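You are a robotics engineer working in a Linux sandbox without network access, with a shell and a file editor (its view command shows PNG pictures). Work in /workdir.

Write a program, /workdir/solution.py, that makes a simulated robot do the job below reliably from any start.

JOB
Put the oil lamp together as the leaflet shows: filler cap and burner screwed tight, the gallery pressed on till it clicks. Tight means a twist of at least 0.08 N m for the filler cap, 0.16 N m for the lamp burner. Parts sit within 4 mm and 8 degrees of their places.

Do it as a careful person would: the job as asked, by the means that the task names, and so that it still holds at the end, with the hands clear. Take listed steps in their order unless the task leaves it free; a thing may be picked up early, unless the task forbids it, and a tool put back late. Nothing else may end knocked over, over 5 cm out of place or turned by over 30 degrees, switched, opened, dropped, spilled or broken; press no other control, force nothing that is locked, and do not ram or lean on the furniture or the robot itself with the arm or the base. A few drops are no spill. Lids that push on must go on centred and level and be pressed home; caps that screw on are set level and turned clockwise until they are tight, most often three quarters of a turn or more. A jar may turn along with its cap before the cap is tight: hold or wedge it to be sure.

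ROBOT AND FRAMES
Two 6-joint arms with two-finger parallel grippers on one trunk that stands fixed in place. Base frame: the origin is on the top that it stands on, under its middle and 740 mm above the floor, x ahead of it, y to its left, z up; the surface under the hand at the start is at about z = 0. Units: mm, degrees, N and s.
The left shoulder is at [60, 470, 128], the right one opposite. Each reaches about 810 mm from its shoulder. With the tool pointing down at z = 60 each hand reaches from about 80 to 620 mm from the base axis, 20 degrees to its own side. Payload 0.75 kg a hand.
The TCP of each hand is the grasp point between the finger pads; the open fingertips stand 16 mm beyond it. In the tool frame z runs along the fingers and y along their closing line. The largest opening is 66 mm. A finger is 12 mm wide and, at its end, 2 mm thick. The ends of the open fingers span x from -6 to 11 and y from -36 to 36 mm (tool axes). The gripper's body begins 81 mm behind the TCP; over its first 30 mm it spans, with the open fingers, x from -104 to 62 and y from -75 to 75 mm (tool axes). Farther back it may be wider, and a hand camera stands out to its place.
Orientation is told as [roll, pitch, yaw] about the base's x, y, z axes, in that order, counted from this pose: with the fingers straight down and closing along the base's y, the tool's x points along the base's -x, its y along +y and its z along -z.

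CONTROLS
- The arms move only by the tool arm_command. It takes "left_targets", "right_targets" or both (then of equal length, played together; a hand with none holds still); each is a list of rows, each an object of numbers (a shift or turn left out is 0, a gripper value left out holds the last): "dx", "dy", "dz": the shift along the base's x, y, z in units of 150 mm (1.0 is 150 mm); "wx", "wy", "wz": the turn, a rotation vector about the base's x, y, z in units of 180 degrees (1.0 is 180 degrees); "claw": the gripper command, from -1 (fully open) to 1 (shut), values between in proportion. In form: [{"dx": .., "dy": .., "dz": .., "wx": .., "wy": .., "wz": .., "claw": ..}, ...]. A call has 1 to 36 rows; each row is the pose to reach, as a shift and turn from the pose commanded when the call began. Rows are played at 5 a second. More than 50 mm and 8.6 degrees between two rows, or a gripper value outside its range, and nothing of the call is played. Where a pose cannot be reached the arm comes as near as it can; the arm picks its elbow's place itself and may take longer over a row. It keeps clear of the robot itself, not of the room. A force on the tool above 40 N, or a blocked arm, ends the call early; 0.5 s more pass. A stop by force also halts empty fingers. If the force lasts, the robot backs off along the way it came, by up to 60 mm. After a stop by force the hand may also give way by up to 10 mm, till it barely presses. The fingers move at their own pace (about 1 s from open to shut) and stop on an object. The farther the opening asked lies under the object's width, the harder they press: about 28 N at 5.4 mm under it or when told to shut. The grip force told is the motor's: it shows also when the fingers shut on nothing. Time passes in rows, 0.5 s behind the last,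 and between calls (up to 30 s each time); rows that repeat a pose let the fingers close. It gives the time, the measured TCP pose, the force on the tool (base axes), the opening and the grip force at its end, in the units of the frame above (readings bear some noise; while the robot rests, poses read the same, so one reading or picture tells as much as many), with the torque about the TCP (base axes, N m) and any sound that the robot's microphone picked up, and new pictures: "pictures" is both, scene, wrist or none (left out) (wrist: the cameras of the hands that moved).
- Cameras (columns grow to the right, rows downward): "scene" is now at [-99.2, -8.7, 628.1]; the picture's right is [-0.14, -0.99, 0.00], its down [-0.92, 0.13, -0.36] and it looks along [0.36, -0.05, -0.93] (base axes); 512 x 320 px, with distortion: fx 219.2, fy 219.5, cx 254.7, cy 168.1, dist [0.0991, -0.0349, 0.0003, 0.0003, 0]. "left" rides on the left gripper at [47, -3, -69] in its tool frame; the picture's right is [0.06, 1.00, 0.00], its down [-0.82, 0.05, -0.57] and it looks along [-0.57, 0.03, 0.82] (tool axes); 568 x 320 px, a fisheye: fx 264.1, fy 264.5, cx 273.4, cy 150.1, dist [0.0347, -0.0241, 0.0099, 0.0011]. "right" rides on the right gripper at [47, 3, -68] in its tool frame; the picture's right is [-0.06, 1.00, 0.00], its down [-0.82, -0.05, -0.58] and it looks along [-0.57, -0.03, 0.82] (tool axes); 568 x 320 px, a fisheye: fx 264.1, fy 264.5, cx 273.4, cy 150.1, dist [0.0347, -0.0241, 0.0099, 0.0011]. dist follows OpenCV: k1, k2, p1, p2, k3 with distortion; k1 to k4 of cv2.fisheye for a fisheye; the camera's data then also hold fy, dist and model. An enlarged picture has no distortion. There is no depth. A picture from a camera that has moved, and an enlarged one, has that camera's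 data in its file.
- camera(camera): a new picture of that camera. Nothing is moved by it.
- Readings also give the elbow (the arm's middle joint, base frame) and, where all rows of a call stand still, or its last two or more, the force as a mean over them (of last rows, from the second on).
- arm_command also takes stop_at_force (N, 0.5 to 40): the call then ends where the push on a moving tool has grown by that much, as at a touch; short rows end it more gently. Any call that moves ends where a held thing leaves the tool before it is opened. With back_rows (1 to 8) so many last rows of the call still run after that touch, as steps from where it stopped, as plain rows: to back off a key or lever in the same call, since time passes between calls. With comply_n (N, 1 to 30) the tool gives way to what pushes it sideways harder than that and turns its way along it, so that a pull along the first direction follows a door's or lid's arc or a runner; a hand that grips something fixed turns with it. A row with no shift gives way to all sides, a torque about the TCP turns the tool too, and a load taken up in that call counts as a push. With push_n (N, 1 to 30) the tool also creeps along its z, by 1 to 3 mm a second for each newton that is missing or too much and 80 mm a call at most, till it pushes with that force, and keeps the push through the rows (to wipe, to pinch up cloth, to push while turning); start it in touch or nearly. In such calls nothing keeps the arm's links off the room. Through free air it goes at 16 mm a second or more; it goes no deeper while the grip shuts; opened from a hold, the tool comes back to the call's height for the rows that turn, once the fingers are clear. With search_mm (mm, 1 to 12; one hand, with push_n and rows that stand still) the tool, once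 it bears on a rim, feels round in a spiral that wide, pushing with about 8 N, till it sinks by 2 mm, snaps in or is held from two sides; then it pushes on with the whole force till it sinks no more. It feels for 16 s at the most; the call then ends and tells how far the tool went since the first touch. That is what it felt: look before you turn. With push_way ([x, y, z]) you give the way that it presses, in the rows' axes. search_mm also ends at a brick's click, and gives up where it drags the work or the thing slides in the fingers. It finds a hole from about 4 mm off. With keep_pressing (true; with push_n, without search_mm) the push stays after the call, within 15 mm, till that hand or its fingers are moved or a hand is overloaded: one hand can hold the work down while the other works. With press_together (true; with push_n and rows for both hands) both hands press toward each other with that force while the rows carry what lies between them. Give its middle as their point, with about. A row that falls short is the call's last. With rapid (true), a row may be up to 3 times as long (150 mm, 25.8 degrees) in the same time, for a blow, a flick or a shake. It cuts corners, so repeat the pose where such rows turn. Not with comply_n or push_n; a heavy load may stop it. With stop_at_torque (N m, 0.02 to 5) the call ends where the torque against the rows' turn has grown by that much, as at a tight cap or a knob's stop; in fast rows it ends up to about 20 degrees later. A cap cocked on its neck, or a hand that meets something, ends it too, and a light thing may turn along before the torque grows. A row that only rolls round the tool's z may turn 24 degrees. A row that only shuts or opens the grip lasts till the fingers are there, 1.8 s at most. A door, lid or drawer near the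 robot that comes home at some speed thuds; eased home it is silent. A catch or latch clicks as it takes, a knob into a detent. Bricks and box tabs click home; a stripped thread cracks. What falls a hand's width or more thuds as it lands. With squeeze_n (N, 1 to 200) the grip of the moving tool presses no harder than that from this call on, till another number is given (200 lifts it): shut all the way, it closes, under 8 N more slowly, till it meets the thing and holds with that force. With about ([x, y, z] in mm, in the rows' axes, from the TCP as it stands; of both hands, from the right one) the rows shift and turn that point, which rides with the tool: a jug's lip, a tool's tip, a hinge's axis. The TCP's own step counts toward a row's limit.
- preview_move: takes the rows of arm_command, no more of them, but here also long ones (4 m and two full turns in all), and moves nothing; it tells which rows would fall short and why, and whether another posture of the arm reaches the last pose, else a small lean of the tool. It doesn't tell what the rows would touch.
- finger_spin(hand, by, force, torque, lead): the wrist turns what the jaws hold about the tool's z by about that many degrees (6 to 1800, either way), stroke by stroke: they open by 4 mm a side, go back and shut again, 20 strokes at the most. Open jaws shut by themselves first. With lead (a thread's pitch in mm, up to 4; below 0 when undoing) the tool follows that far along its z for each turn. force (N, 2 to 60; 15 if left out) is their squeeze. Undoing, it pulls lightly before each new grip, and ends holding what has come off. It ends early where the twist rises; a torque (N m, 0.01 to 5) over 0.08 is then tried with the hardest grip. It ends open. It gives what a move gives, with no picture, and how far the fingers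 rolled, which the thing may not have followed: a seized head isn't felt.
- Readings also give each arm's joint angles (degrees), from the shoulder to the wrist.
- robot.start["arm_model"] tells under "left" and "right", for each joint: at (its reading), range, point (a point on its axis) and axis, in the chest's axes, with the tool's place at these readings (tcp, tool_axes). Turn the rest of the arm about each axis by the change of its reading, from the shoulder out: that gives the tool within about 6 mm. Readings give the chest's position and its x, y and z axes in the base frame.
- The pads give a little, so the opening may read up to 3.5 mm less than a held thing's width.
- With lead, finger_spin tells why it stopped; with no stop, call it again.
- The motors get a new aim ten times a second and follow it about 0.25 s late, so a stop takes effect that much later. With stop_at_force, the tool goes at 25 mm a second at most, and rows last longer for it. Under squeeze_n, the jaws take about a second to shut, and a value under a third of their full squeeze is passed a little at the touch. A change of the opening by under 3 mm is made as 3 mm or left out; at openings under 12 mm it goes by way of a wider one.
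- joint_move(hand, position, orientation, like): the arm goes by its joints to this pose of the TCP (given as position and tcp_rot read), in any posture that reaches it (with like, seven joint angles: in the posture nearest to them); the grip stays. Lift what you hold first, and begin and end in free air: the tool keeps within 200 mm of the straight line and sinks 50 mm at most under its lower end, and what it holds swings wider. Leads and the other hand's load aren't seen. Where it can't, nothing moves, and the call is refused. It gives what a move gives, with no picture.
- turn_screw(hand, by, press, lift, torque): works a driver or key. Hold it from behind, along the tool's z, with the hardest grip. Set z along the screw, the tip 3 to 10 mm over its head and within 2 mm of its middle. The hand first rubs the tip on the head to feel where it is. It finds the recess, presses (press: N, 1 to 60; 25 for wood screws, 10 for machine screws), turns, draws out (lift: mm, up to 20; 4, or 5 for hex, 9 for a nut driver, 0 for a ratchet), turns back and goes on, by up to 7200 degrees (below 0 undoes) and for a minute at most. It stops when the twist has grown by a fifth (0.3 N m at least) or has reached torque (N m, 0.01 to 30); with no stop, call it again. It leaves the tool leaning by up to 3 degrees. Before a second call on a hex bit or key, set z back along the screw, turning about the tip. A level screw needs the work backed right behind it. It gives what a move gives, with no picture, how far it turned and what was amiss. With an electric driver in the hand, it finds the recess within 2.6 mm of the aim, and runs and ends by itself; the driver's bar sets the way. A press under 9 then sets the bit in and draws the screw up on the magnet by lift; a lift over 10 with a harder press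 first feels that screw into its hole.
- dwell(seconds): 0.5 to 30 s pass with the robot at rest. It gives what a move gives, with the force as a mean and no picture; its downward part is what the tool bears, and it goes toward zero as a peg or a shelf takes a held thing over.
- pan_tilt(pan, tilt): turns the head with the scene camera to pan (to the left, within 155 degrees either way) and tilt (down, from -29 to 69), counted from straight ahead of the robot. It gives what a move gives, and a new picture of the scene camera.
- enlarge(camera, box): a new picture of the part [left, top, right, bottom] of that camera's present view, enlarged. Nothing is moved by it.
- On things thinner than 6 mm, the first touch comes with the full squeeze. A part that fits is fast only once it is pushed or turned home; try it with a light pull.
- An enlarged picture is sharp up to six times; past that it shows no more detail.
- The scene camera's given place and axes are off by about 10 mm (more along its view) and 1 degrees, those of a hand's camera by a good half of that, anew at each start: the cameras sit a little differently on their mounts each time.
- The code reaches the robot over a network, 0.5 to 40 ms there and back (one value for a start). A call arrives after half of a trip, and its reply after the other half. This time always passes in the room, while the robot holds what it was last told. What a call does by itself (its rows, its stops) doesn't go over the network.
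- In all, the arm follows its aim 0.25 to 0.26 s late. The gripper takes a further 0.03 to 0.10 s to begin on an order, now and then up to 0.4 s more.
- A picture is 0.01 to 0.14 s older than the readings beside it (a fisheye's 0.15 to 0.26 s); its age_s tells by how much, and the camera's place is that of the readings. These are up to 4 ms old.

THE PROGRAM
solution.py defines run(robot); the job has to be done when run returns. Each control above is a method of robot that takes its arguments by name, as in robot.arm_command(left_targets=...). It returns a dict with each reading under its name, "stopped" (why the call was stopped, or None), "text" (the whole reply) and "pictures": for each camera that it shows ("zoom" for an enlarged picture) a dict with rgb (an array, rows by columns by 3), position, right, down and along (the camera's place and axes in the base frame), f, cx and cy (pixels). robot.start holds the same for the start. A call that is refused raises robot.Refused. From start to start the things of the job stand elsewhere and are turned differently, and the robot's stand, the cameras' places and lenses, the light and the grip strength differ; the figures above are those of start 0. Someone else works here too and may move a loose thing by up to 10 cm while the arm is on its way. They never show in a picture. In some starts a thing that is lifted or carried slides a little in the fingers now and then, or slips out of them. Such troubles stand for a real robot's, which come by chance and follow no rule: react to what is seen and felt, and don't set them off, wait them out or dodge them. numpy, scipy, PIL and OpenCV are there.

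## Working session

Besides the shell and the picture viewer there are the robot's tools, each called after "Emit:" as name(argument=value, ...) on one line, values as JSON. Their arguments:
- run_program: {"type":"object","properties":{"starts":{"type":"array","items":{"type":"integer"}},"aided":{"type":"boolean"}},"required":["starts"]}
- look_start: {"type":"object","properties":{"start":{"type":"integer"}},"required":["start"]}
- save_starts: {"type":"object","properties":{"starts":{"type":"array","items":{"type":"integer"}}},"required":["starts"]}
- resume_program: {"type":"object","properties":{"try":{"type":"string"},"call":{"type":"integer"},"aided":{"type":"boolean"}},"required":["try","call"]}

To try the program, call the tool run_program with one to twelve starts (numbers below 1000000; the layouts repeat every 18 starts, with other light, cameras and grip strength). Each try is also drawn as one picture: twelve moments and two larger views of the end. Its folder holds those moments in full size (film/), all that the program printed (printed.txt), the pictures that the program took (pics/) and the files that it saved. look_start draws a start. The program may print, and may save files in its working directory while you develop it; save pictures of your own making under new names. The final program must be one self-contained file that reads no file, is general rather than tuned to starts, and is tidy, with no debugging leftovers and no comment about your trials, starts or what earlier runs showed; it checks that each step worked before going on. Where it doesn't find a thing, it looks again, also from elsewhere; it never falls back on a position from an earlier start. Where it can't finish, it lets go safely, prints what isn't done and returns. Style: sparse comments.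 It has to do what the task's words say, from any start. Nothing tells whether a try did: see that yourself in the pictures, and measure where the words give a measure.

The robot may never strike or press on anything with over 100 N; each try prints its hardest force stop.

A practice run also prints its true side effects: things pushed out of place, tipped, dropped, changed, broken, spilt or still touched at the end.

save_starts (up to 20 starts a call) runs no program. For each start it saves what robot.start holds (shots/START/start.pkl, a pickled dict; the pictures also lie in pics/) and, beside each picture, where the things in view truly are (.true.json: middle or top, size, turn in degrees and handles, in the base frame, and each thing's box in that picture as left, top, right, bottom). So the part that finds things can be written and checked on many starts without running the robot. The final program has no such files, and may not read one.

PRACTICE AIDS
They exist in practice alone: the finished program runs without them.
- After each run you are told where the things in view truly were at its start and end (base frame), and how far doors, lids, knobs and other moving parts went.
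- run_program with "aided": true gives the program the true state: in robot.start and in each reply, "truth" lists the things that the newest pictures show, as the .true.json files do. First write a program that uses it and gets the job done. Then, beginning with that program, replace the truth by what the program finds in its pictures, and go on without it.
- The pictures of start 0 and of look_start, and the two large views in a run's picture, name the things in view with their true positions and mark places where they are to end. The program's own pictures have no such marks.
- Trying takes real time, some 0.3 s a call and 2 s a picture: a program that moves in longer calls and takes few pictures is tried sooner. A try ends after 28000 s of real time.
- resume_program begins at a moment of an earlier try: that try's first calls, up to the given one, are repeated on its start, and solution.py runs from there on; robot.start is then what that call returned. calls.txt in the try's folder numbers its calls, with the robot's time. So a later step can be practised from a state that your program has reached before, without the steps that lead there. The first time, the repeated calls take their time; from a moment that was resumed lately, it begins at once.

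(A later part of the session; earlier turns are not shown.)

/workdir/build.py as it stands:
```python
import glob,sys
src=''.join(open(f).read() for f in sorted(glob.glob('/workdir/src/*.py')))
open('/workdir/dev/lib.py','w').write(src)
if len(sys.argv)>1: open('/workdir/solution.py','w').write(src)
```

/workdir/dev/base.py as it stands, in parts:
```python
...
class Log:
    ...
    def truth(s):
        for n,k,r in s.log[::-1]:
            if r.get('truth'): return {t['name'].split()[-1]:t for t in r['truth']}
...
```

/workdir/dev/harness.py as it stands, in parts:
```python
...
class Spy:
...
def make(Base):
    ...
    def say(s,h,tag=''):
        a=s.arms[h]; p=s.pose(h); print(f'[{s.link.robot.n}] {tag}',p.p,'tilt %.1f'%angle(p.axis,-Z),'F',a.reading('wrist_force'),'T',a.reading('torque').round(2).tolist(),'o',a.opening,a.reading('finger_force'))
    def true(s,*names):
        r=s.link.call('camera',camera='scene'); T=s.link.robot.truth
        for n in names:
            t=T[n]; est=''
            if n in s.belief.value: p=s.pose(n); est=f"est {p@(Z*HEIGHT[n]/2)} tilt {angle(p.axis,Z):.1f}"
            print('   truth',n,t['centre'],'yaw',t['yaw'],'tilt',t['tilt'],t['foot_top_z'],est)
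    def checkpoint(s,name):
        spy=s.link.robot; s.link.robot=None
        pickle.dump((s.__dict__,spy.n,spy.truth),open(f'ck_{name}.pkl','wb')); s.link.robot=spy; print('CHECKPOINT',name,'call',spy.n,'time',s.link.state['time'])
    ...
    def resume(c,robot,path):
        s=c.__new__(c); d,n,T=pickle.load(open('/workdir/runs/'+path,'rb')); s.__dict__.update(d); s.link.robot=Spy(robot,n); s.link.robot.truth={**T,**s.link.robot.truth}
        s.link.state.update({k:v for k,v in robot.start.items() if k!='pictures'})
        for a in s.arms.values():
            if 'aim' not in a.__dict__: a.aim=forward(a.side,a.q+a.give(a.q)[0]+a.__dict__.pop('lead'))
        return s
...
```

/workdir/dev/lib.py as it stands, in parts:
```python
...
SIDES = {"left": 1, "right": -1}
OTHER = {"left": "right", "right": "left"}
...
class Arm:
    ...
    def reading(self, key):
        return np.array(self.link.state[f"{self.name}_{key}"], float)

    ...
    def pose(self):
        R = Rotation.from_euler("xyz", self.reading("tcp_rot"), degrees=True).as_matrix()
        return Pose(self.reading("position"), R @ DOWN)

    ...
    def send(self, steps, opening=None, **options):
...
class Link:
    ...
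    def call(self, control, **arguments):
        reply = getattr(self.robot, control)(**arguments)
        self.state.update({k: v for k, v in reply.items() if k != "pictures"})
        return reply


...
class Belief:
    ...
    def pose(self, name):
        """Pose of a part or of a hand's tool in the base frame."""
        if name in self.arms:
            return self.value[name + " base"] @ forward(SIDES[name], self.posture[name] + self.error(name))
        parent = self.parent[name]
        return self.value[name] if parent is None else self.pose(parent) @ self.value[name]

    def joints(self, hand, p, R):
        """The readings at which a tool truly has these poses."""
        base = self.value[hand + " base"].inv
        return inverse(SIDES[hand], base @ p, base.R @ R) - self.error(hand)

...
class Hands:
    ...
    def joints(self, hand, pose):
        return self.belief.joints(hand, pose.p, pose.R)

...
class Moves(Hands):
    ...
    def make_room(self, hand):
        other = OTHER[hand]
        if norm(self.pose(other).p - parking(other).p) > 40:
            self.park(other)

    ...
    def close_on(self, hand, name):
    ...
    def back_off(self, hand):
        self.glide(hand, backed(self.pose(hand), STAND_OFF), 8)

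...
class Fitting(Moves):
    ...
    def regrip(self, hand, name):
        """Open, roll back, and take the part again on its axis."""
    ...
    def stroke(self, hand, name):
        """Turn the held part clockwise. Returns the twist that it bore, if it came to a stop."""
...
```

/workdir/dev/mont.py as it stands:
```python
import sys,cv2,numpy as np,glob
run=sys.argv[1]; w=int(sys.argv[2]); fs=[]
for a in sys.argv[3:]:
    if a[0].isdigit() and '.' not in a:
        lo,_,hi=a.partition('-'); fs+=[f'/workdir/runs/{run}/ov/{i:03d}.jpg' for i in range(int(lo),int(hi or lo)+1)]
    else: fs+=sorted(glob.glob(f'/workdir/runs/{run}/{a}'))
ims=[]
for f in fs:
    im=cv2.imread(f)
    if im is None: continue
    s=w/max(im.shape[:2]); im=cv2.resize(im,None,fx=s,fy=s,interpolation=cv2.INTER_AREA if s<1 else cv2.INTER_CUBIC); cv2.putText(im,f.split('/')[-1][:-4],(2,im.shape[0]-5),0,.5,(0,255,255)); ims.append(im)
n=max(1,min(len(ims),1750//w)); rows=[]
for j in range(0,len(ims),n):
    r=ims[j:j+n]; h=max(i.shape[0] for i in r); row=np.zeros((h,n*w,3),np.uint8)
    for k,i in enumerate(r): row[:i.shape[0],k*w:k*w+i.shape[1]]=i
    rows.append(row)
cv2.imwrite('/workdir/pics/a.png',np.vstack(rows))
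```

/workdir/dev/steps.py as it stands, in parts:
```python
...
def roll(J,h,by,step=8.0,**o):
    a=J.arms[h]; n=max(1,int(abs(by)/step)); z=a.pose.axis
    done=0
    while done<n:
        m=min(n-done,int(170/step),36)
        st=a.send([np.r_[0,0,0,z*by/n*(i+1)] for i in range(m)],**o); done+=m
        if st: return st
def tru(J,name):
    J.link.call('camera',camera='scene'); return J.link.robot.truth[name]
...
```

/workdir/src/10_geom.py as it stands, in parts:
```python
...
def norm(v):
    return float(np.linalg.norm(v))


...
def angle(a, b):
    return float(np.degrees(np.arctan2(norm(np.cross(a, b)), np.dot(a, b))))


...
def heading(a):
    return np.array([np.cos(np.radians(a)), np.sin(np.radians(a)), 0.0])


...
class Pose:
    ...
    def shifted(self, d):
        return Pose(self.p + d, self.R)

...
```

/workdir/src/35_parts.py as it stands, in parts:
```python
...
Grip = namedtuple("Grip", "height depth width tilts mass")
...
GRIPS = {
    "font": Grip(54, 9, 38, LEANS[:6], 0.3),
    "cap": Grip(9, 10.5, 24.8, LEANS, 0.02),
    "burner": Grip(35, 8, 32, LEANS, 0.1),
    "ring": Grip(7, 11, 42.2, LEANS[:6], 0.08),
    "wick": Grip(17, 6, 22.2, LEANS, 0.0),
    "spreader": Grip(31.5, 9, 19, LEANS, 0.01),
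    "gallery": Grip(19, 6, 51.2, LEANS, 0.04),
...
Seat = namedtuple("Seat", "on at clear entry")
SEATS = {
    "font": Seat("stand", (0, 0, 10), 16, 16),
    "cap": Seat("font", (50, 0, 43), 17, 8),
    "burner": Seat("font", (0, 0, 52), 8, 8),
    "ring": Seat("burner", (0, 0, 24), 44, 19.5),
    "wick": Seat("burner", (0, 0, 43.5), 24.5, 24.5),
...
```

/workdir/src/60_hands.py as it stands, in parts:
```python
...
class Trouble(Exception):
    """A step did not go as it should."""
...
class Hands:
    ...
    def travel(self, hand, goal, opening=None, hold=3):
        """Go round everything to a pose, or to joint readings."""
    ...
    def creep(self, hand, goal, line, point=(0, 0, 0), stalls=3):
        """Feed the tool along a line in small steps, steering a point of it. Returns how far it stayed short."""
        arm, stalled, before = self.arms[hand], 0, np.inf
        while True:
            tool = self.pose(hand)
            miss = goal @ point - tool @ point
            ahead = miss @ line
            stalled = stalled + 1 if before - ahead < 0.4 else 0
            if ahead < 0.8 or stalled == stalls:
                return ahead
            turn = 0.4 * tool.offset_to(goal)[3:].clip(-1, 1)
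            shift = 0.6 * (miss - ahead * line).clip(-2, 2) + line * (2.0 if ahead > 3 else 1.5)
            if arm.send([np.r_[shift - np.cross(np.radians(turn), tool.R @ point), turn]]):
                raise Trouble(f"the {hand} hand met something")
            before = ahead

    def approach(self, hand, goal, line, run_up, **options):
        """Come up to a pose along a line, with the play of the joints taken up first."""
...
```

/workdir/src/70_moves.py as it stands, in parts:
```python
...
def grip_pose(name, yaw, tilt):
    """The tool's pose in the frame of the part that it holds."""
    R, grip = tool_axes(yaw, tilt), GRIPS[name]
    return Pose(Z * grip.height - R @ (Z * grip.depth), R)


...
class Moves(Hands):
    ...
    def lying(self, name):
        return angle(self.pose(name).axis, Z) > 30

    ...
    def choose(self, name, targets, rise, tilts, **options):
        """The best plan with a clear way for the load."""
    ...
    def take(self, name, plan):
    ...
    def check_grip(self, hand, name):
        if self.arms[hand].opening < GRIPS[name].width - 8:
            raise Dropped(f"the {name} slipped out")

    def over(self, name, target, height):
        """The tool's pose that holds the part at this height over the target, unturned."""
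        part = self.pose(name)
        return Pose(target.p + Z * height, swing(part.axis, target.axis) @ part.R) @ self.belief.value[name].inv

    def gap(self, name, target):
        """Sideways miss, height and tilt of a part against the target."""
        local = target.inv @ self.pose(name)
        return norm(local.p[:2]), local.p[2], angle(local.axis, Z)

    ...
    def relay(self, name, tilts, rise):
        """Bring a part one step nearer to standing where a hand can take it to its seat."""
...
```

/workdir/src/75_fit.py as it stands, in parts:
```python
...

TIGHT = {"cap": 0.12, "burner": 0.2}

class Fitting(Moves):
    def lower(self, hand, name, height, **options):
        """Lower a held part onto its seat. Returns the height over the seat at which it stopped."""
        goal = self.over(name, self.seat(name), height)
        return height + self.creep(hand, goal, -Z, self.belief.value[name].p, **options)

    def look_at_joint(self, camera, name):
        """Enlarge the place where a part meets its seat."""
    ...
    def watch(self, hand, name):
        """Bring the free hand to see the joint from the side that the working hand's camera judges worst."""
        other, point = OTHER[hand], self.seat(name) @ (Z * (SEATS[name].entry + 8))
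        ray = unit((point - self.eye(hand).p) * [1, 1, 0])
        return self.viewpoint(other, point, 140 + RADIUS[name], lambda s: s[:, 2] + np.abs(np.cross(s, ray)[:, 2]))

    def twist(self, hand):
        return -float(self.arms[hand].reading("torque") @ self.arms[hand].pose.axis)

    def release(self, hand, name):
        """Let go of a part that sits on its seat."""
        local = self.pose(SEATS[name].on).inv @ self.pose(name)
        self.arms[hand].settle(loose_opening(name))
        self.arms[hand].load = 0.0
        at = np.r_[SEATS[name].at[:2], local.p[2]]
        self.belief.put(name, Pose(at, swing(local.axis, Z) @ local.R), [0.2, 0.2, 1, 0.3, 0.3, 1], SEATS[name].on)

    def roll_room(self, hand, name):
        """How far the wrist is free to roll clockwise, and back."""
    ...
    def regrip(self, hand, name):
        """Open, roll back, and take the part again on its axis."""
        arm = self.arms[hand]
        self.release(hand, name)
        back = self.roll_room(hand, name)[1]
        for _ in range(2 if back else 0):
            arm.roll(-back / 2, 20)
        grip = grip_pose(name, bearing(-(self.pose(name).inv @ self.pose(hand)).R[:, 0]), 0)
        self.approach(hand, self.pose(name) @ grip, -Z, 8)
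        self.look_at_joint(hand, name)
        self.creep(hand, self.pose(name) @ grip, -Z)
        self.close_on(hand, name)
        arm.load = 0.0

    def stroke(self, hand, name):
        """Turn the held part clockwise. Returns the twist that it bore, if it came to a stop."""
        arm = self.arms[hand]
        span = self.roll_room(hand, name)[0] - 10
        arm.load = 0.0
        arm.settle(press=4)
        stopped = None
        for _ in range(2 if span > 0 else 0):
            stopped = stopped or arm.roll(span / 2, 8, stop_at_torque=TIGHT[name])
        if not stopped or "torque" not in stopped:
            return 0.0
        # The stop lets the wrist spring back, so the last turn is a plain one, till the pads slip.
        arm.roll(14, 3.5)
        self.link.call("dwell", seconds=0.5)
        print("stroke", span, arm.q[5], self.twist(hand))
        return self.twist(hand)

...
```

View /workdir/pics/a.png

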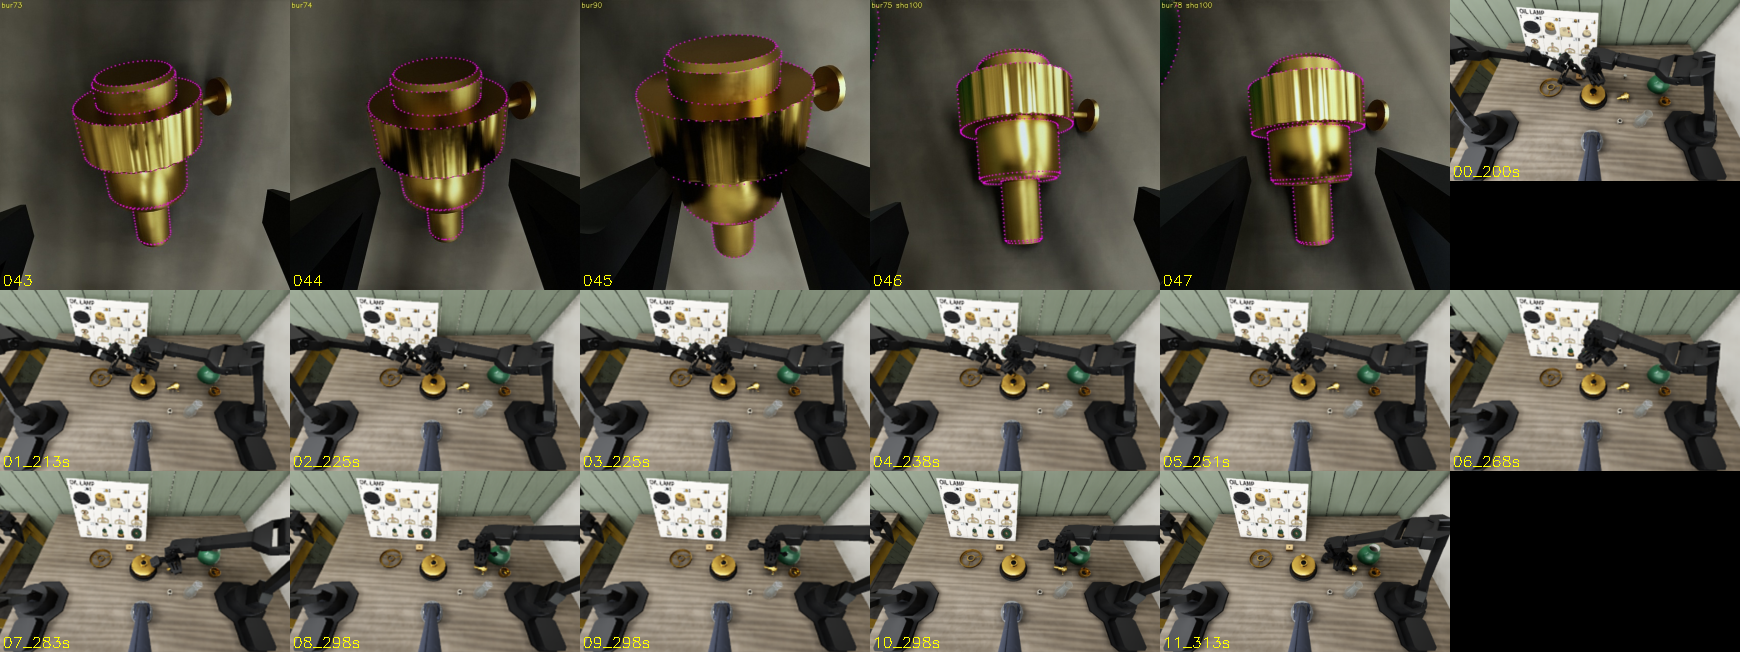

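```bash
cd /workdir; cut -c1-180 runs/028_start0/calls.log | tail -42
```

```text
223 enlarge {'camera': 'right'} 
   ov44 right f567 bur74
224 arm_command {'right_targets': 1} 276.8 [243.0, -176.5, 39.8] [0.9, 11.9, 99.7] F [0.3, 0.8, 2.6] T [-0.14, 0.08, -0.08] o 45.6 0.1 []
225 arm_command {'right_targets': 1} 277.6 [243.5, -176.9, 38.3] [1.0, 12.0, 99.7] F [0.3, 1.9, 4.7] T [-0.13, 0.09, -0.04] o 45.6 0.1 []
226 arm_command {'right_targets': 1} 278.3 [244.2, -177.1, 36.1] [1.0, 12.0, 99.7] F [0.2, 0.1, 2.6] T [-0.13, 0.09, -0.07] o 45.6 0.1 []
227 arm_command {'right_targets': 1} 279.0 [244.6, -178.1, 34.2] [0.8, 12.1, 99.2] F [1.3, 2.1, 3.0] T [-0.14, 0.13, -0.05] o 45.6 0.1 []
228 arm_command {'right_targets': 1} 279.8 [244.4, -178.5, 32.1] [0.6, 11.9, 99.3] F [1.3, 1.2, 3.8] T [-0.13, 0.13, -0.06] o 45.6 0.2 []
229 arm_command {'right_targets': 1} 280.5 [244.4, -178.4, 30.7] [0.6, 11.8, 99.3] F [0.2, 0.7, 4.3] T [-0.16, 0.15, -0.01] o 45.6 0.1 []
230 arm_command {'right_targets': 1} 281.2 [244.4, -178.6, 28.4] [0.6, 11.8, 99.4] F [0.8, 1.2, 2.8] T [-0.13, 0.12, -0.06] o 45.6 0.0 []
231 arm_command {'right_targets': 1} 281.9 [243.9, -180.0, 25.6] [0.9, 12.4, 99.5] F [-0.9, -2.7, 1.9] T [0.13, 0.0, -0.04] o 45.6 0.1 []
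232 arm_command {'right_targets': 1} 282.6 [245.1, -178.9, 24.7] [0.5, 12.0, 99.6] F [-0.2, 0.6, 3.4] T [-0.13, 0.1, -0.06] o 45.6 0.1 []
233 arm_command {'right_targets': 2, 'squeeze_n': 200} 283.6 [245.0, -179.1, 24.4] [0.6, 12.1, 99.6] F [-1.8, -0.6, -0.3] T [0.1, -0.1, 0.0] o 29.7 28.2 []
234 arm_command {'right_targets': 8} 285.7 [243.9, -179.6, 53.6] [1.2, 12.2, 99.6] F [-0.3, -0.4, -6.1] T [0.19, -0.15, 0.04] o 29.7 27.4 []
235 arm_command {'right_targets': 10} 288.3 [244.1, -274.1, 54.9] [0.6, 11.7, 65.4] F [4.7, 6.5, -1.9] T [-0.19, 0.1, 0.02] o 29.7 27.7 []
236 enlarge {'camera': 'right'} 
   ov45 right f594 bur90
237 arm_command {'right_targets': 9} 290.8 [243.2, -272.7, 28.7] [0.5, 15.6, 66.1] F [-0.2, 1.1, 2.8] T [-0.13, 0.16, -0.07] o 29.7 28.7 []
238 arm_command {'right_targets': 1} 291.6 [243.6, -273.3, 27.0] [0.4, 15.6, 66.1] F [1.2, 1.9, 2.7] T [-0.12, 0.16, -0.08] o 29.7 28.0 []
239 arm_command {'right_targets': 1} 292.3 [243.7, -272.9, 24.8] [0.5, 15.6, 66.1] F [0.1, 1.9, 3.3] T [-0.08, 0.12, -0.05] o 29.7 27.7 []
240 arm_command {'right_targets': 1} 293.0 [243.7, -272.9, 24.5] [0.5, 15.6, 66.1] F [-0.4, 0.0, 8.8] T [-0.23, 0.2, -0.07] o 29.7 27.3 []
241 arm_command {'right_targets': 1} 293.8 [243.8, -272.9, 24.3] [0.3, 15.2, 66.0] F [1.9, 3.8, 19.8] T [-0.47, 0.29, -0.05] o 29.7 28.1 []
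242 arm_command {'right_targets': 1} 294.5 [243.9, -272.8, 24.3] [0.3, 15.1, 66.0] F [-0.2, 2.3, 23.2] T [-0.47, 0.28, -0.08] o 29.7 27.6 []
243 arm_command {'right_targets': 2} 295.4 [243.7, -273.4, 22.7] [0.5, 15.2, 66.2] F [0.8, 3.1, -2.6] T [0.14, -0.15, 0.04] o 45.6 0.0 []
244 arm_command {'right_targets': 11} 298.1 [246.9, -261.7, 75.4] [0.6, 15.4, 66.5] F [1.3, -1.0, -5.1] T [0.13, -0.18, 0.03] o 45.6 0.1 []
245 camera {'camera': 'scene'} 
246 arm_command {'right_targets': 10} 301.4 [261.1, -232.0, 64.3] [-1.0, 47.6, 65.2] F [-4.8, -7.7, 0.2] T [0.25, -0.05, 0.03] o 65.7 0.1 []
247 enlarge {'camera': 'right'} 
   ov46 right f691 bur75 sha100
248 arm_command {'right_targets': 11} 304.4 [250.0, -256.7, 40.4] [-1.0, 48.8, 65.2] F [4.7, 7.2, -3.7] T [-0.12, 0.1, -0.08] o 45.6 0.0 []
249 enlarge {'camera': 'right'} 
   ov47 right f547 bur78 sha100
250 arm_command {'right_targets': 1} 305.4 [250.4, -258.3, 39.4] [-1.0, 48.8, 65.2] F [4.4, 7.8, -2.4] T [-0.13, 0.12, -0.11] o 45.6 0.0 []
251 arm_command {'right_targets': 1} 306.1 [249.9, -260.1, 37.8] [-0.9, 48.7, 65.2] F [4.8, 7.1, -3.1] T [-0.16, 0.13, -0.08] o 45.6 0.1 []
252 arm_command {'right_targets': 1} 306.8 [250.1, -261.4, 36.5] [-1.0, 48.6, 65.2] F [4.7, 7.5, -2.5] T [-0.14, 0.12, -0.08] o 45.6 0.0 []
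253 arm_command {'right_targets': 1} 307.6 [249.7, -262.3, 35.5] [-1.0, 48.6, 65.2] F [4.1, 7.3, -3.0] T [-0.14, 0.11, -0.08] o 45.6 0.0 []
254 arm_command {'right_targets': 1} 308.3 [248.8, -263.6, 34.0] [-0.9, 48.6, 65.3] F [4.4, 6.8, -2.6] T [-0.15, 0.09, -0.05] o 45.6 0.0 []
255 arm_command {'right_targets': 1} 309.0 [248.1, -264.9, 32.6] [-0.8, 48.7, 65.4] F [4.8, 7.8, -3.2] T [-0.13, 0.14, -0.05] o 45.6 0.1 []
256 arm_command {'right_targets': 1} 309.7 [247.0, -266.8, 30.8] [-0.9, 48.6, 65.3] F [4.9, 7.7, -3.2] T [-0.09, 0.13, -0.02] o 45.6 0.3 []
257 arm_command {'right_targets': 1} 310.5 [246.2, -268.1, 29.4] [-1.0, 48.6, 65.4] F [4.6, 7.5, -4.2] T [-0.11, 0.16, -0.07] o 45.6 0.0 []
258 arm_command {'right_targets': 1} 311.2 [246.7, -268.8, 28.8] [-1.0, 48.5, 65.3] F [3.8, 7.2, -2.8] T [-0.11, 0.14, -0.05] o 45.6 0.1 []
259 arm_command {'right_targets': 1} 311.9 [245.7, -270.2, 27.9] [-1.0, 48.6, 65.4] F [5.4, 7.3, -4.0] T [-0.1, 0.1, -0.04] o 45.6 0.1 []
260 arm_command {'right_targets': 2, 'squeeze_n': 200} 313.4 [245.8, -270.3, 28.1] [-1.0, 48.6, 65.3] F [0.3, -0.2, 0.2] T [0.02, -0.05, 0.05] o 41.7 27.7 []
```

```bash
cd /workdir; python3 - <<'EOF'
s=open('src/70_moves.py').read()
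s=s.replace('''    return Pose(Z * grip.height - R @ (Z * grip.depth), R)''','''    cos, sin = heading(tilt)[:2]
    corner = (14.5 - grip.depth) * (max(cos, 0) - 1) + max(8.3 * sin, -3 * sin)
    return Pose(Z * (grip.height + corner) - R @ (Z * grip.depth), R)''')
open('src/70_moves.py','w').write(s)
s=open('src/35_parts.py').read()
s=s.replace('"burner": Grip(35, 8, 32,','"burner": Grip(35, 8, 31.2,').replace('"ring": Grip(7, 11,','"ring": Grip(6, 11,').replace('Grip(31.5, 9, 19','Grip(30, 7, 19')
open('src/35_parts.py','w').write(s)
s=open('src/60_hands.py').read()
s=s.replace('''        arm, stalled, before = self.arms[hand], 0, np.inf
''','''        arm, stalled, before, forces = self.arms[hand], 0, np.inf, []
''').replace('''            stalled = stalled + 1 if before - ahead < 0.4 else 0
            if ahead < 0.8 or stalled == stalls:''','''            forces.append(-arm.reading("wrist_force") @ line)
            stalled = stalled + 1 + (forces[-1] > np.median(forces) + 8) if before - ahead < 0.4 else 0
            if ahead < 0.8 or stalled >= stalls:''')
open('src/60_hands.py','w').write(s)
s=open('src/75_fit.py').read()
s=s.replace('''    def twist(self, hand):''','''    def fetch(self, name, tilts):
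        """Pick a part up so that it can go on its seat. Returns the plan."""
        rise = SEATS[name].clear + 20
        for _ in range(4):
            plan = None if self.lying(name) else self.choose(name, [self.seat(name)], rise, tilts)
            if plan is not None:
                self.take(name, plan)
                return plan
            self.relay(name, tilts, rise)
        raise Trouble(f"no way to take the {name}")

    def line_up(self, name, plan):
        """Carry a part over its seat, and measure from two sides how it stands there."""
        hand, seat = plan.hand, SEATS[name]
        self.travel(hand, (plan.target @ self.belief.value[name].inv).shifted(Z * (seat.clear + 20)))
        self.check_grip(hand, name)
        self.look_at_joint(hand, name)
        watching = self.watch(hand, name)
        for height in sorted({seat.clear, seat.entry}, reverse=True):
            self.approach(hand, self.over(name, self.seat(name), height), -Z, 12)
            self.check_grip(hand, name)
            self.look_at_joint(hand, name)
            if watching:
                self.look_at_joint(OTHER[hand], name)
        return watching

    def twist(self, hand):''')
open('src/75_fit.py','w').write(s)
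EOF
python3 build.py
cat > solution.py <<'EOF'
import sys; sys.path.insert(0,'/workdir/dev')
from steps import *
def run(robot):
    J=make(Fitting).resume(robot,'027_start0/ck_cap.pkl'); B=J.belief
    n='burner'
    plan=J.fetch(n,(0,)); h=plan.hand; J.true(n); J.line_up(n,plan); print(np.array(J.gap(n,J.seat(n))))
    J.checkpoint('burner_over')
    print(J.lower(h,n,-3)); J.say(h); J.look_at_joint(OTHER[h],n); J.true(n,'font')
    J.checkpoint('burner_in')
EOF
```

```text
(no output)
```

Emit:
resume_program(try="027_start0", call=218, aided=true)

```text
start 0: the program ran to its end; ended at 387 s after 102 calls; force stops 0; side effects: lamp burner is still touched; picture: runs/029_start0/film.png
truly, at the start (base frame, mm): iron lamp stand middle [244.0, -6.0, 13.0], turned -98.0 degrees; brass lamp font middle [114.0, 200.0, 30.0], turned -25.0 degrees; shade ring middle [308.0, 244.0, 6.0], turned -100.0 degrees; round wick middle [99.0, -141.0, 13.0], turned -26.0 degrees; flame spreader middle [379.0, -199.0, 16.0], turned 174.0 degrees; glass chimney middle [92.0, -231.0, 75.0], turned -21.0 degrees; green lamp shade middle [352.0, -330.0, 44.0], turned 121.0 degrees; filler cap middle [367.0, -88.0, 8.0], turned 21.0 degrees; lamp burner middle [235.0, -176.0, 14.0], turned 160.0 degrees; chimney gallery middle [212.0, -393.0, 14.0], turned -97.0 degrees; drilled block middle [383.0, 80.0, 10.0], turned -90.0 degrees; oil lamp leaflet middle [554.0, 183.0, 133.0], turned -94.0 degrees
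truly, at the end (base frame, mm): iron lamp stand middle [244.0, -6.0, 13.0], turned -98.0 degrees; brass lamp font middle [243.0, -6.0, 40.0], turned 2.0 degrees; shade ring middle [308.0, 244.0, 6.0], turned -100.0 degrees; round wick middle [99.0, -141.0, 13.0], turned -26.0 degrees; flame spreader middle [379.0, -199.0, 16.0], turned 174.0 degrees; glass chimney middle [92.0, -231.0, 75.0], turned -21.0 degrees; green lamp shade middle [325.0, -389.0, 44.0], turned 121.0 degrees; filler cap middle [293.0, -5.0, 62.0], turned 39.0 degrees; lamp burner middle [236.0, -5.0, 101.0], turned -101.0 degrees; chimney gallery middle [212.0, -393.0, 14.0], turned -97.0 degrees; drilled block middle [383.0, 80.0, 10.0], turned -90.0 degrees; oil lamp leaflet middle [554.0, 183.0, 133.0], turned -94.0 degrees
   truth burner [502.0, -120.0, 51.0] yaw -102.0 tilt 1 [16.0, 86.0] est [ 509.3 -120.6   50.9] tilt 1.9
[ 2.3 19.9  0.8]
CHECKPOINT burner_over call 309 time 378.8
4.411998528933758
[318]  [242.4  -6.7 107.4] tilt 1.4 F [ 2.5  4.  13.7] T [-0.31, 0.27, 0.0] o 30.3 28.2
   truth burner [236.0, -5.0, 101.0] yaw -101.0 tilt 0 [67.0, 135.0] est [242.3  -6.4 100.3] tilt 0.0
   truth font [243.0, -6.0, 40.0] yaw 2.0 tilt 0 [10.0, 70.0] est [242.8  -6.7  40.5] tilt 0.1
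CHECKPOINT burner_in call 320 time 386.5
```

```bash
cd /workdir; python3 dev/mont.py 029_start0 290 'ov/*.jpg'
```

```text
(no output)
```

View /workdir/pics/a.png

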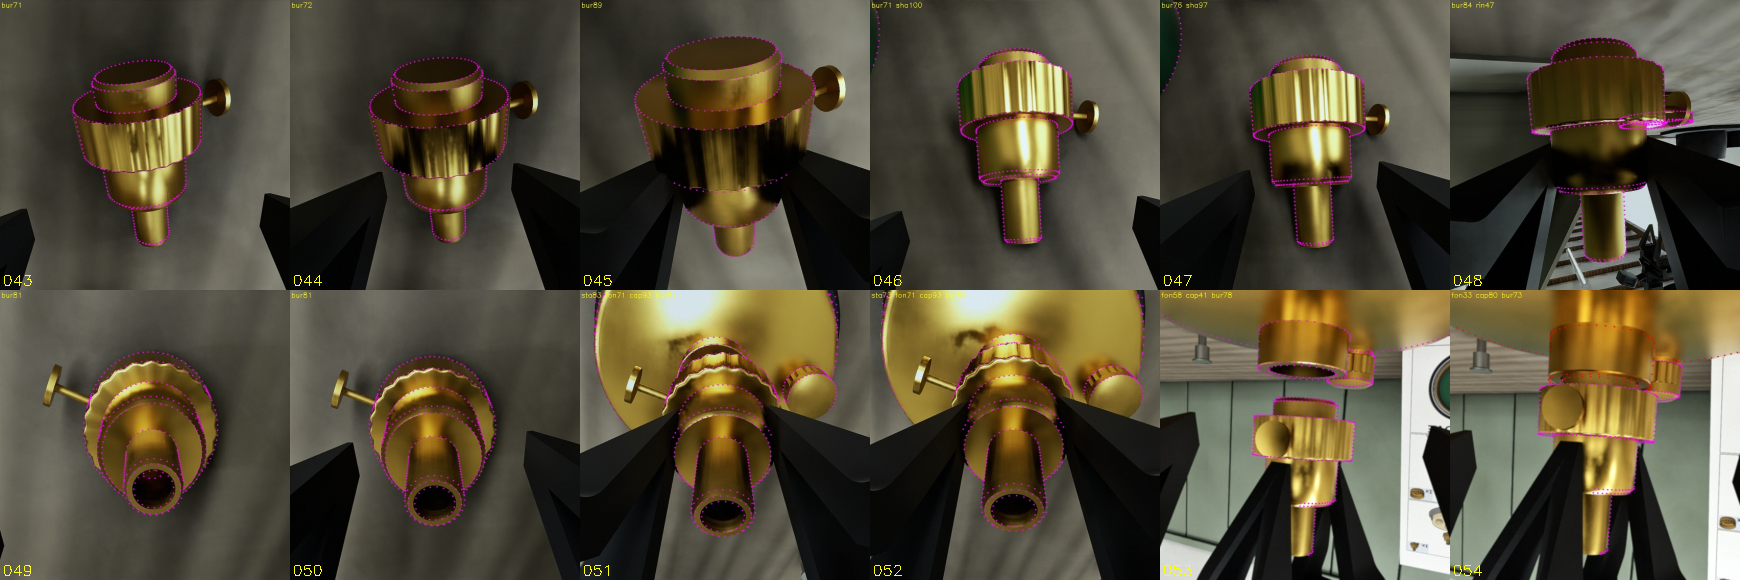

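```bash
cd /workdir; cat > solution.py <<'EOF'
import sys; sys.path.insert(0,'/workdir/dev')
from steps import *
def run(robot):
    J=make(Fitting).resume(robot,'029_start0/ck_burner_in.pkl'); B=J.belief
    n='burner'; h=B.parent[n]; a=J.arms[h]
    for k in range(7):
        q=a.q[5]; T=J.stroke(h,n); t=tru(J,n); f=J.link.robot.truth['font']
        print(k,'turn %.0f'%(a.q[5]-q),'T %.2f %.2f'%(T,J.twist(h)),t['yaw'],t['foot_top_z'],'font',f['yaw'],f['centre'],'stand',J.link.robot.truth['stand']['yaw'],np.array(J.gap(n,J.seat(n))))
        J.checkpoint(f'b{k}')
        if T>.2: break
        J.make_room(h); J.regrip(h,n)
EOF
```

```text
(no output)
```

Emit:
resume_program(try="029_start0", call=320, aided=true)

```text
start 0: the program ran to its end; ended at 535 s after 112 calls; force stops 0; side effects: lamp burner is still touched; picture: runs/030_start0/film.png
truly, at the start (base frame, mm): iron lamp stand middle [244.0, -6.0, 13.0], turned -98.0 degrees; brass lamp font middle [114.0, 200.0, 30.0], turned -25.0 degrees; shade ring middle [308.0, 244.0, 6.0], turned -100.0 degrees; round wick middle [99.0, -141.0, 13.0], turned -26.0 degrees; flame spreader middle [379.0, -199.0, 16.0], turned 174.0 degrees; glass chimney middle [92.0, -231.0, 75.0], turned -21.0 degrees; green lamp shade middle [352.0, -330.0, 44.0], turned 121.0 degrees; filler cap middle [367.0, -88.0, 8.0], turned 21.0 degrees; lamp burner middle [235.0, -176.0, 14.0], turned 160.0 degrees; chimney gallery middle [212.0, -393.0, 14.0], turned -97.0 degrees; drilled block middle [383.0, 80.0, 10.0], turned -90.0 degrees; oil lamp leaflet middle [554.0, 183.0, 133.0], turned -94.0 degrees
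truly, at the end (base frame, mm): iron lamp stand middle [244.0, -6.0, 13.0], turned -98.0 degrees; brass lamp font middle [244.0, -6.0, 40.0], turned -32.0 degrees; shade ring middle [308.0, 244.0, 6.0], turned -100.0 degrees; round wick middle [99.0, -141.0, 13.0], turned -26.0 degrees; flame spreader middle [379.0, -199.0, 16.0], turned 174.0 degrees; glass chimney middle [92.0, -231.0, 75.0], turned -21.0 degrees; green lamp shade middle [325.0, -389.0, 44.0], turned 121.0 degrees; filler cap middle [286.0, -33.0, 62.0], turned 5.0 degrees; lamp burner middle [238.0, -2.0, 96.0], turned -128.0 degrees; chimney gallery middle [212.0, -393.0, 14.0], turned -97.0 degrees; drilled block middle [383.0, 80.0, 10.0], turned -90.0 degrees; oil lamp leaflet middle [554.0, 183.0, 133.0], turned -94.0 degrees
0 turn 9 T 0.00 0.07 -111.0 [67.0, 135.0] font 2.0 [243.0, -6.0, 40.0] stand -98.0 [0.6 3.5 0.1]
CHECKPOINT b0 call 324 time 389.1
1 turn 320 T 0.00 0.05 -70.0 [66.0, 135.0] font -81.0 [243.0, -8.0, 41.0] stand -98.0 [0.6 3.4 0.6]
CHECKPOINT b1 call 339 time 415.5
2 turn 320 T 0.00 0.03 -30.0 [65.0, 133.0] font -175.0 [244.0, -7.0, 40.0] stand -98.0 [0.5 2.2 0.5]
CHECKPOINT b2 call 352 time 437.1
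3 turn 320 T 0.00 0.08 10.0 [63.0, 132.0] font 159.0 [245.0, -7.0, 40.0] stand -98.0 [1.2 0.7 0.6]
CHECKPOINT b3 call 366 time 458.9
4 turn 320 T 0.00 0.04 51.0 [62.0, 131.0] font 121.0 [244.0, -8.0, 40.0] stand -98.0 [ 0.8 -0.4  0.7]
CHECKPOINT b4 call 380 time 480.6
   >> 392 arm_command stopped in row 12 (right hand): the torque grew by the amount asked; the commanded pose is now the measured one
stroke 320.0 -62.19278147164913 0.10502525957604615
5 turn 103 T 0.11 0.11 -52.0 [62.0, 130.0] font 43.0 [243.0, -5.0, 40.0] stand -98.0 [ 0.8 -0.6  0.4]
CHECKPOINT b5 call 395 time 499.6
   >> 413 arm_command stopped in row 10 (right hand): the torque grew by the amount asked; the commanded pose is now the measured one
stroke 315.0 -84.24902467939206 0.08540811034763014
6 turn 78 T 0.09 0.09 -128.0 [62.0, 130.0] font -32.0 [243.0, -6.0, 40.0] stand -98.0 [ 1.5 -0.9  1. ]
CHECKPOINT b6 call 416 time 521.2
```

```bash
cd /workdir; cat > solution.py <<'EOF'
import sys; sys.path.insert(0,'/workdir/dev')
from steps import *
def run(robot):
    J=make(Fitting).resume(robot,'030_start0/ck_b4.pkl'); B=J.belief
    n='burner'; h=B.parent[n]; a=J.arms[h]
    J.regrip(h,n)
    for F in (12,20,28,34):
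        for i in range(30):
            f=a.reading('wrist_force')[2]
            if f>F: break
            a.send([np.r_[0,0,-np.clip((F-f)/3,1,4),0,0,0]])
        J.say(h,f'F{F} steps {i}')
        for k in range(4):
            a.roll(12,4); t=tru(J,n); f=J.link.robot.truth['font']
            print('  T %.2f'%J.twist(h),a.reading('wrist_force'),'q %.0f'%a.q[5],t['yaw'],t['foot_top_z'],'font',f['yaw'],f['centre'],'stand',J.link.robot.truth['stand']['yaw'],a.pose.p)
EOF
```

```text
(no output)
```

Emit:
resume_program(try="030_start0", call=380, aided=true)

```text
start 0: the program ran to its end; ended at 540 s after 80 calls; force stops 0; side effects: lamp font is still touched; picture: runs/031_start0/film.png
truly, at the start (base frame, mm): iron lamp stand middle [244.0, -6.0, 13.0], turned -98.0 degrees; brass lamp font middle [114.0, 200.0, 30.0], turned -25.0 degrees; shade ring middle [308.0, 244.0, 6.0], turned -100.0 degrees; round wick middle [99.0, -141.0, 13.0], turned -26.0 degrees; flame spreader middle [379.0, -199.0, 16.0], turned 174.0 degrees; glass chimney middle [92.0, -231.0, 75.0], turned -21.0 degrees; green lamp shade middle [352.0, -330.0, 44.0], turned 121.0 degrees; filler cap middle [367.0, -88.0, 8.0], turned 21.0 degrees; lamp burner middle [235.0, -176.0, 14.0], turned 160.0 degrees; chimney gallery middle [212.0, -393.0, 14.0], turned -97.0 degrees; drilled block middle [383.0, 80.0, 10.0], turned -90.0 degrees; oil lamp leaflet middle [554.0, 183.0, 133.0], turned -94.0 degrees
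truly, at the end (base frame, mm): iron lamp stand middle [246.0, 32.0, 13.0], turned -104.0 degrees; brass lamp font middle [247.0, 34.0, 40.0], turned 98.0 degrees; shade ring middle [308.0, 244.0, 6.0], turned -100.0 degrees; round wick middle [99.0, -141.0, 13.0], turned -26.0 degrees; flame spreader middle [379.0, -199.0, 16.0], turned 174.0 degrees; glass chimney middle [92.0, -231.0, 75.0], turned -21.0 degrees; green lamp shade middle [325.0, -389.0, 44.0], turned 121.0 degrees; filler cap middle [240.0, 83.0, 62.0], turned 135.0 degrees; lamp burner middle [246.0, 27.0, 96.0], turned -5.0 degrees; chimney gallery middle [212.0, -393.0, 14.0], turned -97.0 degrees; drilled block middle [383.0, 80.0, 10.0], turned -90.0 degrees; oil lamp leaflet middle [554.0, 183.0, 133.0], turned -94.0 degrees
[395] F12 steps 6 [244.2  -6.8 105. ] tilt 0.7 F [ 2.2  5.2 12.8] T [-0.44, -0.08, -0.05] o 30.0 27.5
  T 0.13 [-1.3 -2.2  7. ] q -154 40.0 [62.0, 130.0] font 120.0 [245.0, -6.0, 40.0] stand -98.0 [250.7 -14.3 106.6]
  T 0.25 [-2.1 -0.4  6.7] q -143 28.0 [62.0, 130.0] font 120.0 [245.0, -6.0, 40.0] stand -98.0 [250.7 -14.3 106.6]
  T 0.34 [2.5 5.2 8.7] q -131 16.0 [62.0, 130.0] font 114.0 [245.0, -5.0, 40.0] stand -98.0 [250.5 -13.9 106.6]
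  T 0.38 [ 1.6  5.6 10.6] q -119 5.0 [62.0, 130.0] font 108.0 [244.0, -5.0, 40.0] stand -98.0 [250.1 -13.7 106.5]
[410] F20 steps 7 [243.8  -6.  105. ] tilt 1.9 F [-0.1  0.8 20.3] T [-0.54, 0.1, 0.25] o 30.0 27.3
  T 0.34 [-0.6 -2.3 14. ] q -107 4.0 [62.0, 130.0] font 108.0 [244.0, -5.0, 40.0] stand -98.0 [251.7 -13.9 105.5]
  T 0.20 [ 0.1 -2.  15.3] q -95 0.0 [62.0, 130.0] font 104.0 [244.0, -5.0, 40.0] stand -98.0 [252.9 -14.9 105.1]
  T 0.19 [ 1.2 -4.4 20. ] q -83 0.0 [62.0, 130.0] font 104.0 [244.0, -5.0, 40.0] stand -98.0 [255.4 -17.1 105.1]
  T 0.14 [  0.  -10.7  13.9] q -70 0.0 [62.0, 130.0] font 104.0 [244.0, -3.0, 40.0] stand -98.0 [257.  -18.6 104.6]
[426] F28 steps 8 [252.8 -10.9 101.2] tilt 2.7 F [ 4.  -7.  28.1] T [-0.48, 0.2, 0.04] o 24.3 28.1
  T 0.18 [ 1.5 -8.2 27.7] q -58 0.0 [62.0, 130.0] font 103.0 [244.0, 4.0, 40.0] stand -98.0 [259.  -17.4 102.1]
   >> 429 arm_command stopped in row 3 (right hand): the held thing left the tool; the commanded pose is now the measured one
  T 0.02 [0.8 3.7 6.1] q -46 1.0 [62.0, 130.0] font 104.0 [243.0, 13.0, 40.0] stand -97.0 [259.  -15.4 101.5]
  T 0.01 [-1.4 -6.1 -2.2] q -34 1.0 [62.0, 130.0] font 104.0 [243.0, 13.0, 40.0] stand -97.0 [259.  -16.5 101.6]
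  T 0.09 [ 0.  -1.   6.9] q -22 1.0 [62.0, 131.0] font 105.0 [244.0, 14.0, 40.0] stand -97.0 [258.5 -17.3 102. ]
[452] F34 steps 18 [258.7  -5.4  84.4] tilt 7.2 F [-1.9 -8.7 34.1] T [0.09, 0.28, 0.14] o 0.0 22.0
  T 0.61 [-0.7 -8.  26.5] q -12 1.0 [62.0, 130.0] font 104.0 [246.0, 26.0, 40.0] stand -98.0 [265.2 -12.3  84.4]
  T 0.55 [ -3.3 -12.2  26.1] q 1 -1.0 [62.0, 130.0] font 103.0 [246.0, 28.0, 40.0] stand -99.0 [265.9 -13.1  83.1]
  T 0.04 [ 0.7 -7.  14.1] q 15 -5.0 [62.0, 130.0] font 98.0 [247.0, 34.0, 40.0] stand -104.0 [267.  -15.5  68.1]
  T 0.06 [  0.7 -10.5  13.7] q 27 -5.0 [62.0, 130.0] font 98.0 [247.0, 34.0, 40.0] stand -104.0 [268.1 -16.5  68. ]
```

```bash
cd /workdir; head -8 runs/031_start0/printed.txt
```

```text
[395] F12 steps 6 [244.2  -6.8 105. ] tilt 0.7 F [ 2.2  5.2 12.8] T [-0.44, -0.08, -0.05] o 30.0 27.5
  T 0.13 [-1.3 -2.2  7. ] q -154 40.0 [62.0, 130.0] font 120.0 [245.0, -6.0, 40.0] stand -98.0 [250.7 -14.3 106.6]
  T 0.25 [-2.1 -0.4  6.7] q -143 28.0 [62.0, 130.0] font 120.0 [245.0, -6.0, 40.0] stand -98.0 [250.7 -14.3 106.6]
  T 0.34 [2.5 5.2 8.7] q -131 16.0 [62.0, 130.0] font 114.0 [245.0, -5.0, 40.0] stand -98.0 [250.5 -13.9 106.6]
  T 0.38 [ 1.6  5.6 10.6] q -119 5.0 [62.0, 130.0] font 108.0 [244.0, -5.0, 40.0] stand -98.0 [250.1 -13.7 106.5]
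[410] F20 steps 7 [243.8  -6.  105. ] tilt 1.9 F [-0.1  0.8 20.3] T [-0.54, 0.1, 0.25] o 30.0 27.3
  T 0.34 [-0.6 -2.3 14. ] q -107 4.0 [62.0, 130.0] font 108.0 [244.0, -5.0, 40.0] stand -98.0 [251.7 -13.9 105.5]
  T 0.20 [ 0.1 -2.  15.3] q -95 0.0 [62.0, 130.0] font 104.0 [244.0, -5.0, 40.0] stand -98.0 [252.9 -14.9 105.1]
```

```bash
cd /workdir
python3 - <<'EOF'
s=open('src/75_fit.py').read()
i=s.index('    def stroke(self')
s=s[:i]+'''    def press(self, hand, force):
        arm = self.arms[hand]
        for _ in range(14):
            missing = force - arm.reading("wrist_force")[2]
            if missing < 0:
                return
            arm.send([np.r_[-Z * np.clip(missing / 3, 1, 4), 0, 0, 0]])

    def stroke(self, hand, name):
        """Turn the held part clockwise as far as the wrist goes. Returns whether its twist rose."""
        arm, span = self.arms[hand], self.roll_room(hand, name)[0] - 25
        for _ in range(2 if span > 0 else 0):
            self.press(hand, SCREWS[name].press)
            stopped = arm.roll(span / 2, 8, stop_at_torque=0.12)
            if stopped:
                return "torque" in stopped
        return False

    def tighten(self, hand, name, extra):
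        """Turn on in small plain steps, since a stop lets the wrist spring back. Returns the twist borne."""
        arm, screw, most = self.arms[hand], SCREWS[name], 0.0
        self.press(hand, screw.press + extra)
        start = arm.pose.p
        for _ in range(5):
            arm.roll(5, 2.5)
            self.link.call("dwell", seconds=0.5)
            most = max(most, self.twist(hand) - WRIST_DRAG)
            if most > screw.twist + 0.07 or norm((arm.pose.p - start)[:2]) > 2.5:
                break
        print(f"The {name} bore a twist of {most:.2f} N m.")
        return most

    def screw(self, hand, name):
        """Screw a held part on, till it has borne its twist in two grips running."""
        firm, weak = 0, 0
        for _ in range(16):
            self.arms[hand].load = 0.0
            if firm or self.stroke(hand, name):
                bore = self.tighten(hand, name, min(2 * weak, 6)) > 1.1 * SCREWS[name].twist
                firm, weak = (firm + 1, weak) if bore else (0, weak + 1)
            if firm == 2:
                return
            self.make_room(hand)
            self.regrip(hand, name)
        raise Trouble(f"the {name} does not get tight")
'''
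s=s.replace('TIGHT = {"cap": 0.12, "burner": 0.2}','''Screw = namedtuple("Screw", "twist press")
SCREWS = {"cap": Screw(0.08, 3), "burner": Screw(0.16, 11)}
WRIST_DRAG = 0.05''')
s=s.replace('''        self.close_on(hand, name)
        arm.load = 0.0
''','''        self.close_on(hand, name)
''')
s=s.replace('''            plan = None if self.lying(name) else self.choose(name, [self.seat(name)], rise, tilts)
''','''            plan = None if self.lying(name) else self.choose(name, [self.seat(name)], rise, tilts, liking=liking)
''').replace('''        rise = SEATS[name].clear + 20
''','''        def liking(plan):
            roll = SIDES[plan.hand] * self.joints(plan.hand, plan.target @ plan.grip)[5]
            return min(roll, 0) / 100 if name in SCREWS else 0

        rise = SEATS[name].clear + 20
''')
open('src/75_fit.py','w').write(s)
s=open('src/35_parts.py').read()
s=s.replace('Seat("font", (0, 0, 52), 8, 8)','Seat("font", (0, 0, 52), 12, 8)')
open('src/35_parts.py','w').write(s)
EOF
python3 build.py
cat >> dev/steps.py <<'EOF'
def rep(J,n,tag=''):
    t=tru(J,n); print(f'[{J.link.robot.n}] {n} {tag} gap',np.array(J.gap(n,J.seat(n))),'truth',t['centre'],t['tilt'],t['foot_top_z'],'seat',J.seat(n).p)
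def mount(J,n,depth=-3):
    t0=time.time(); plan=J.fetch(n,GRIPS[n].tilts); h=plan.hand; print(n,h,'tilt %.0f'%angle(plan.grip.axis,-Z),'open',J.arms[h].opening)
    w=J.line_up(n,plan); rep(J,n,f'lined {w}'); J.checkpoint(n+'_over')
    J.lower(h,n,depth); J.say(h); 
    if w: J.look_at_joint(OTHER[h],n)
    rep(J,n,'down')
    J.release(h,n); J.back_off(h); J.look_at_joint(h,n); rep(J,n,'free %.0fs'%(time.time()-t0)); J.checkpoint(n)
EOF
cat > solution.py <<'EOF'
import sys; sys.path.insert(0,'/workdir/dev')
from steps import *
def run(robot):
    J=make(Fitting).resume(robot,'029_start0/ck_burner_in.pkl'); B=J.belief
    n='burner'; h=B.parent[n]; a=J.arms[h]
    J.screw(h,n); J.release(h,n); J.back_off(h); J.look_at_joint(h,n); J.true('burner','font'); J.checkpoint('burner')
    for n in ('ring','wick','spreader'): mount(J,n)
EOF
```

```text
(no output)
```

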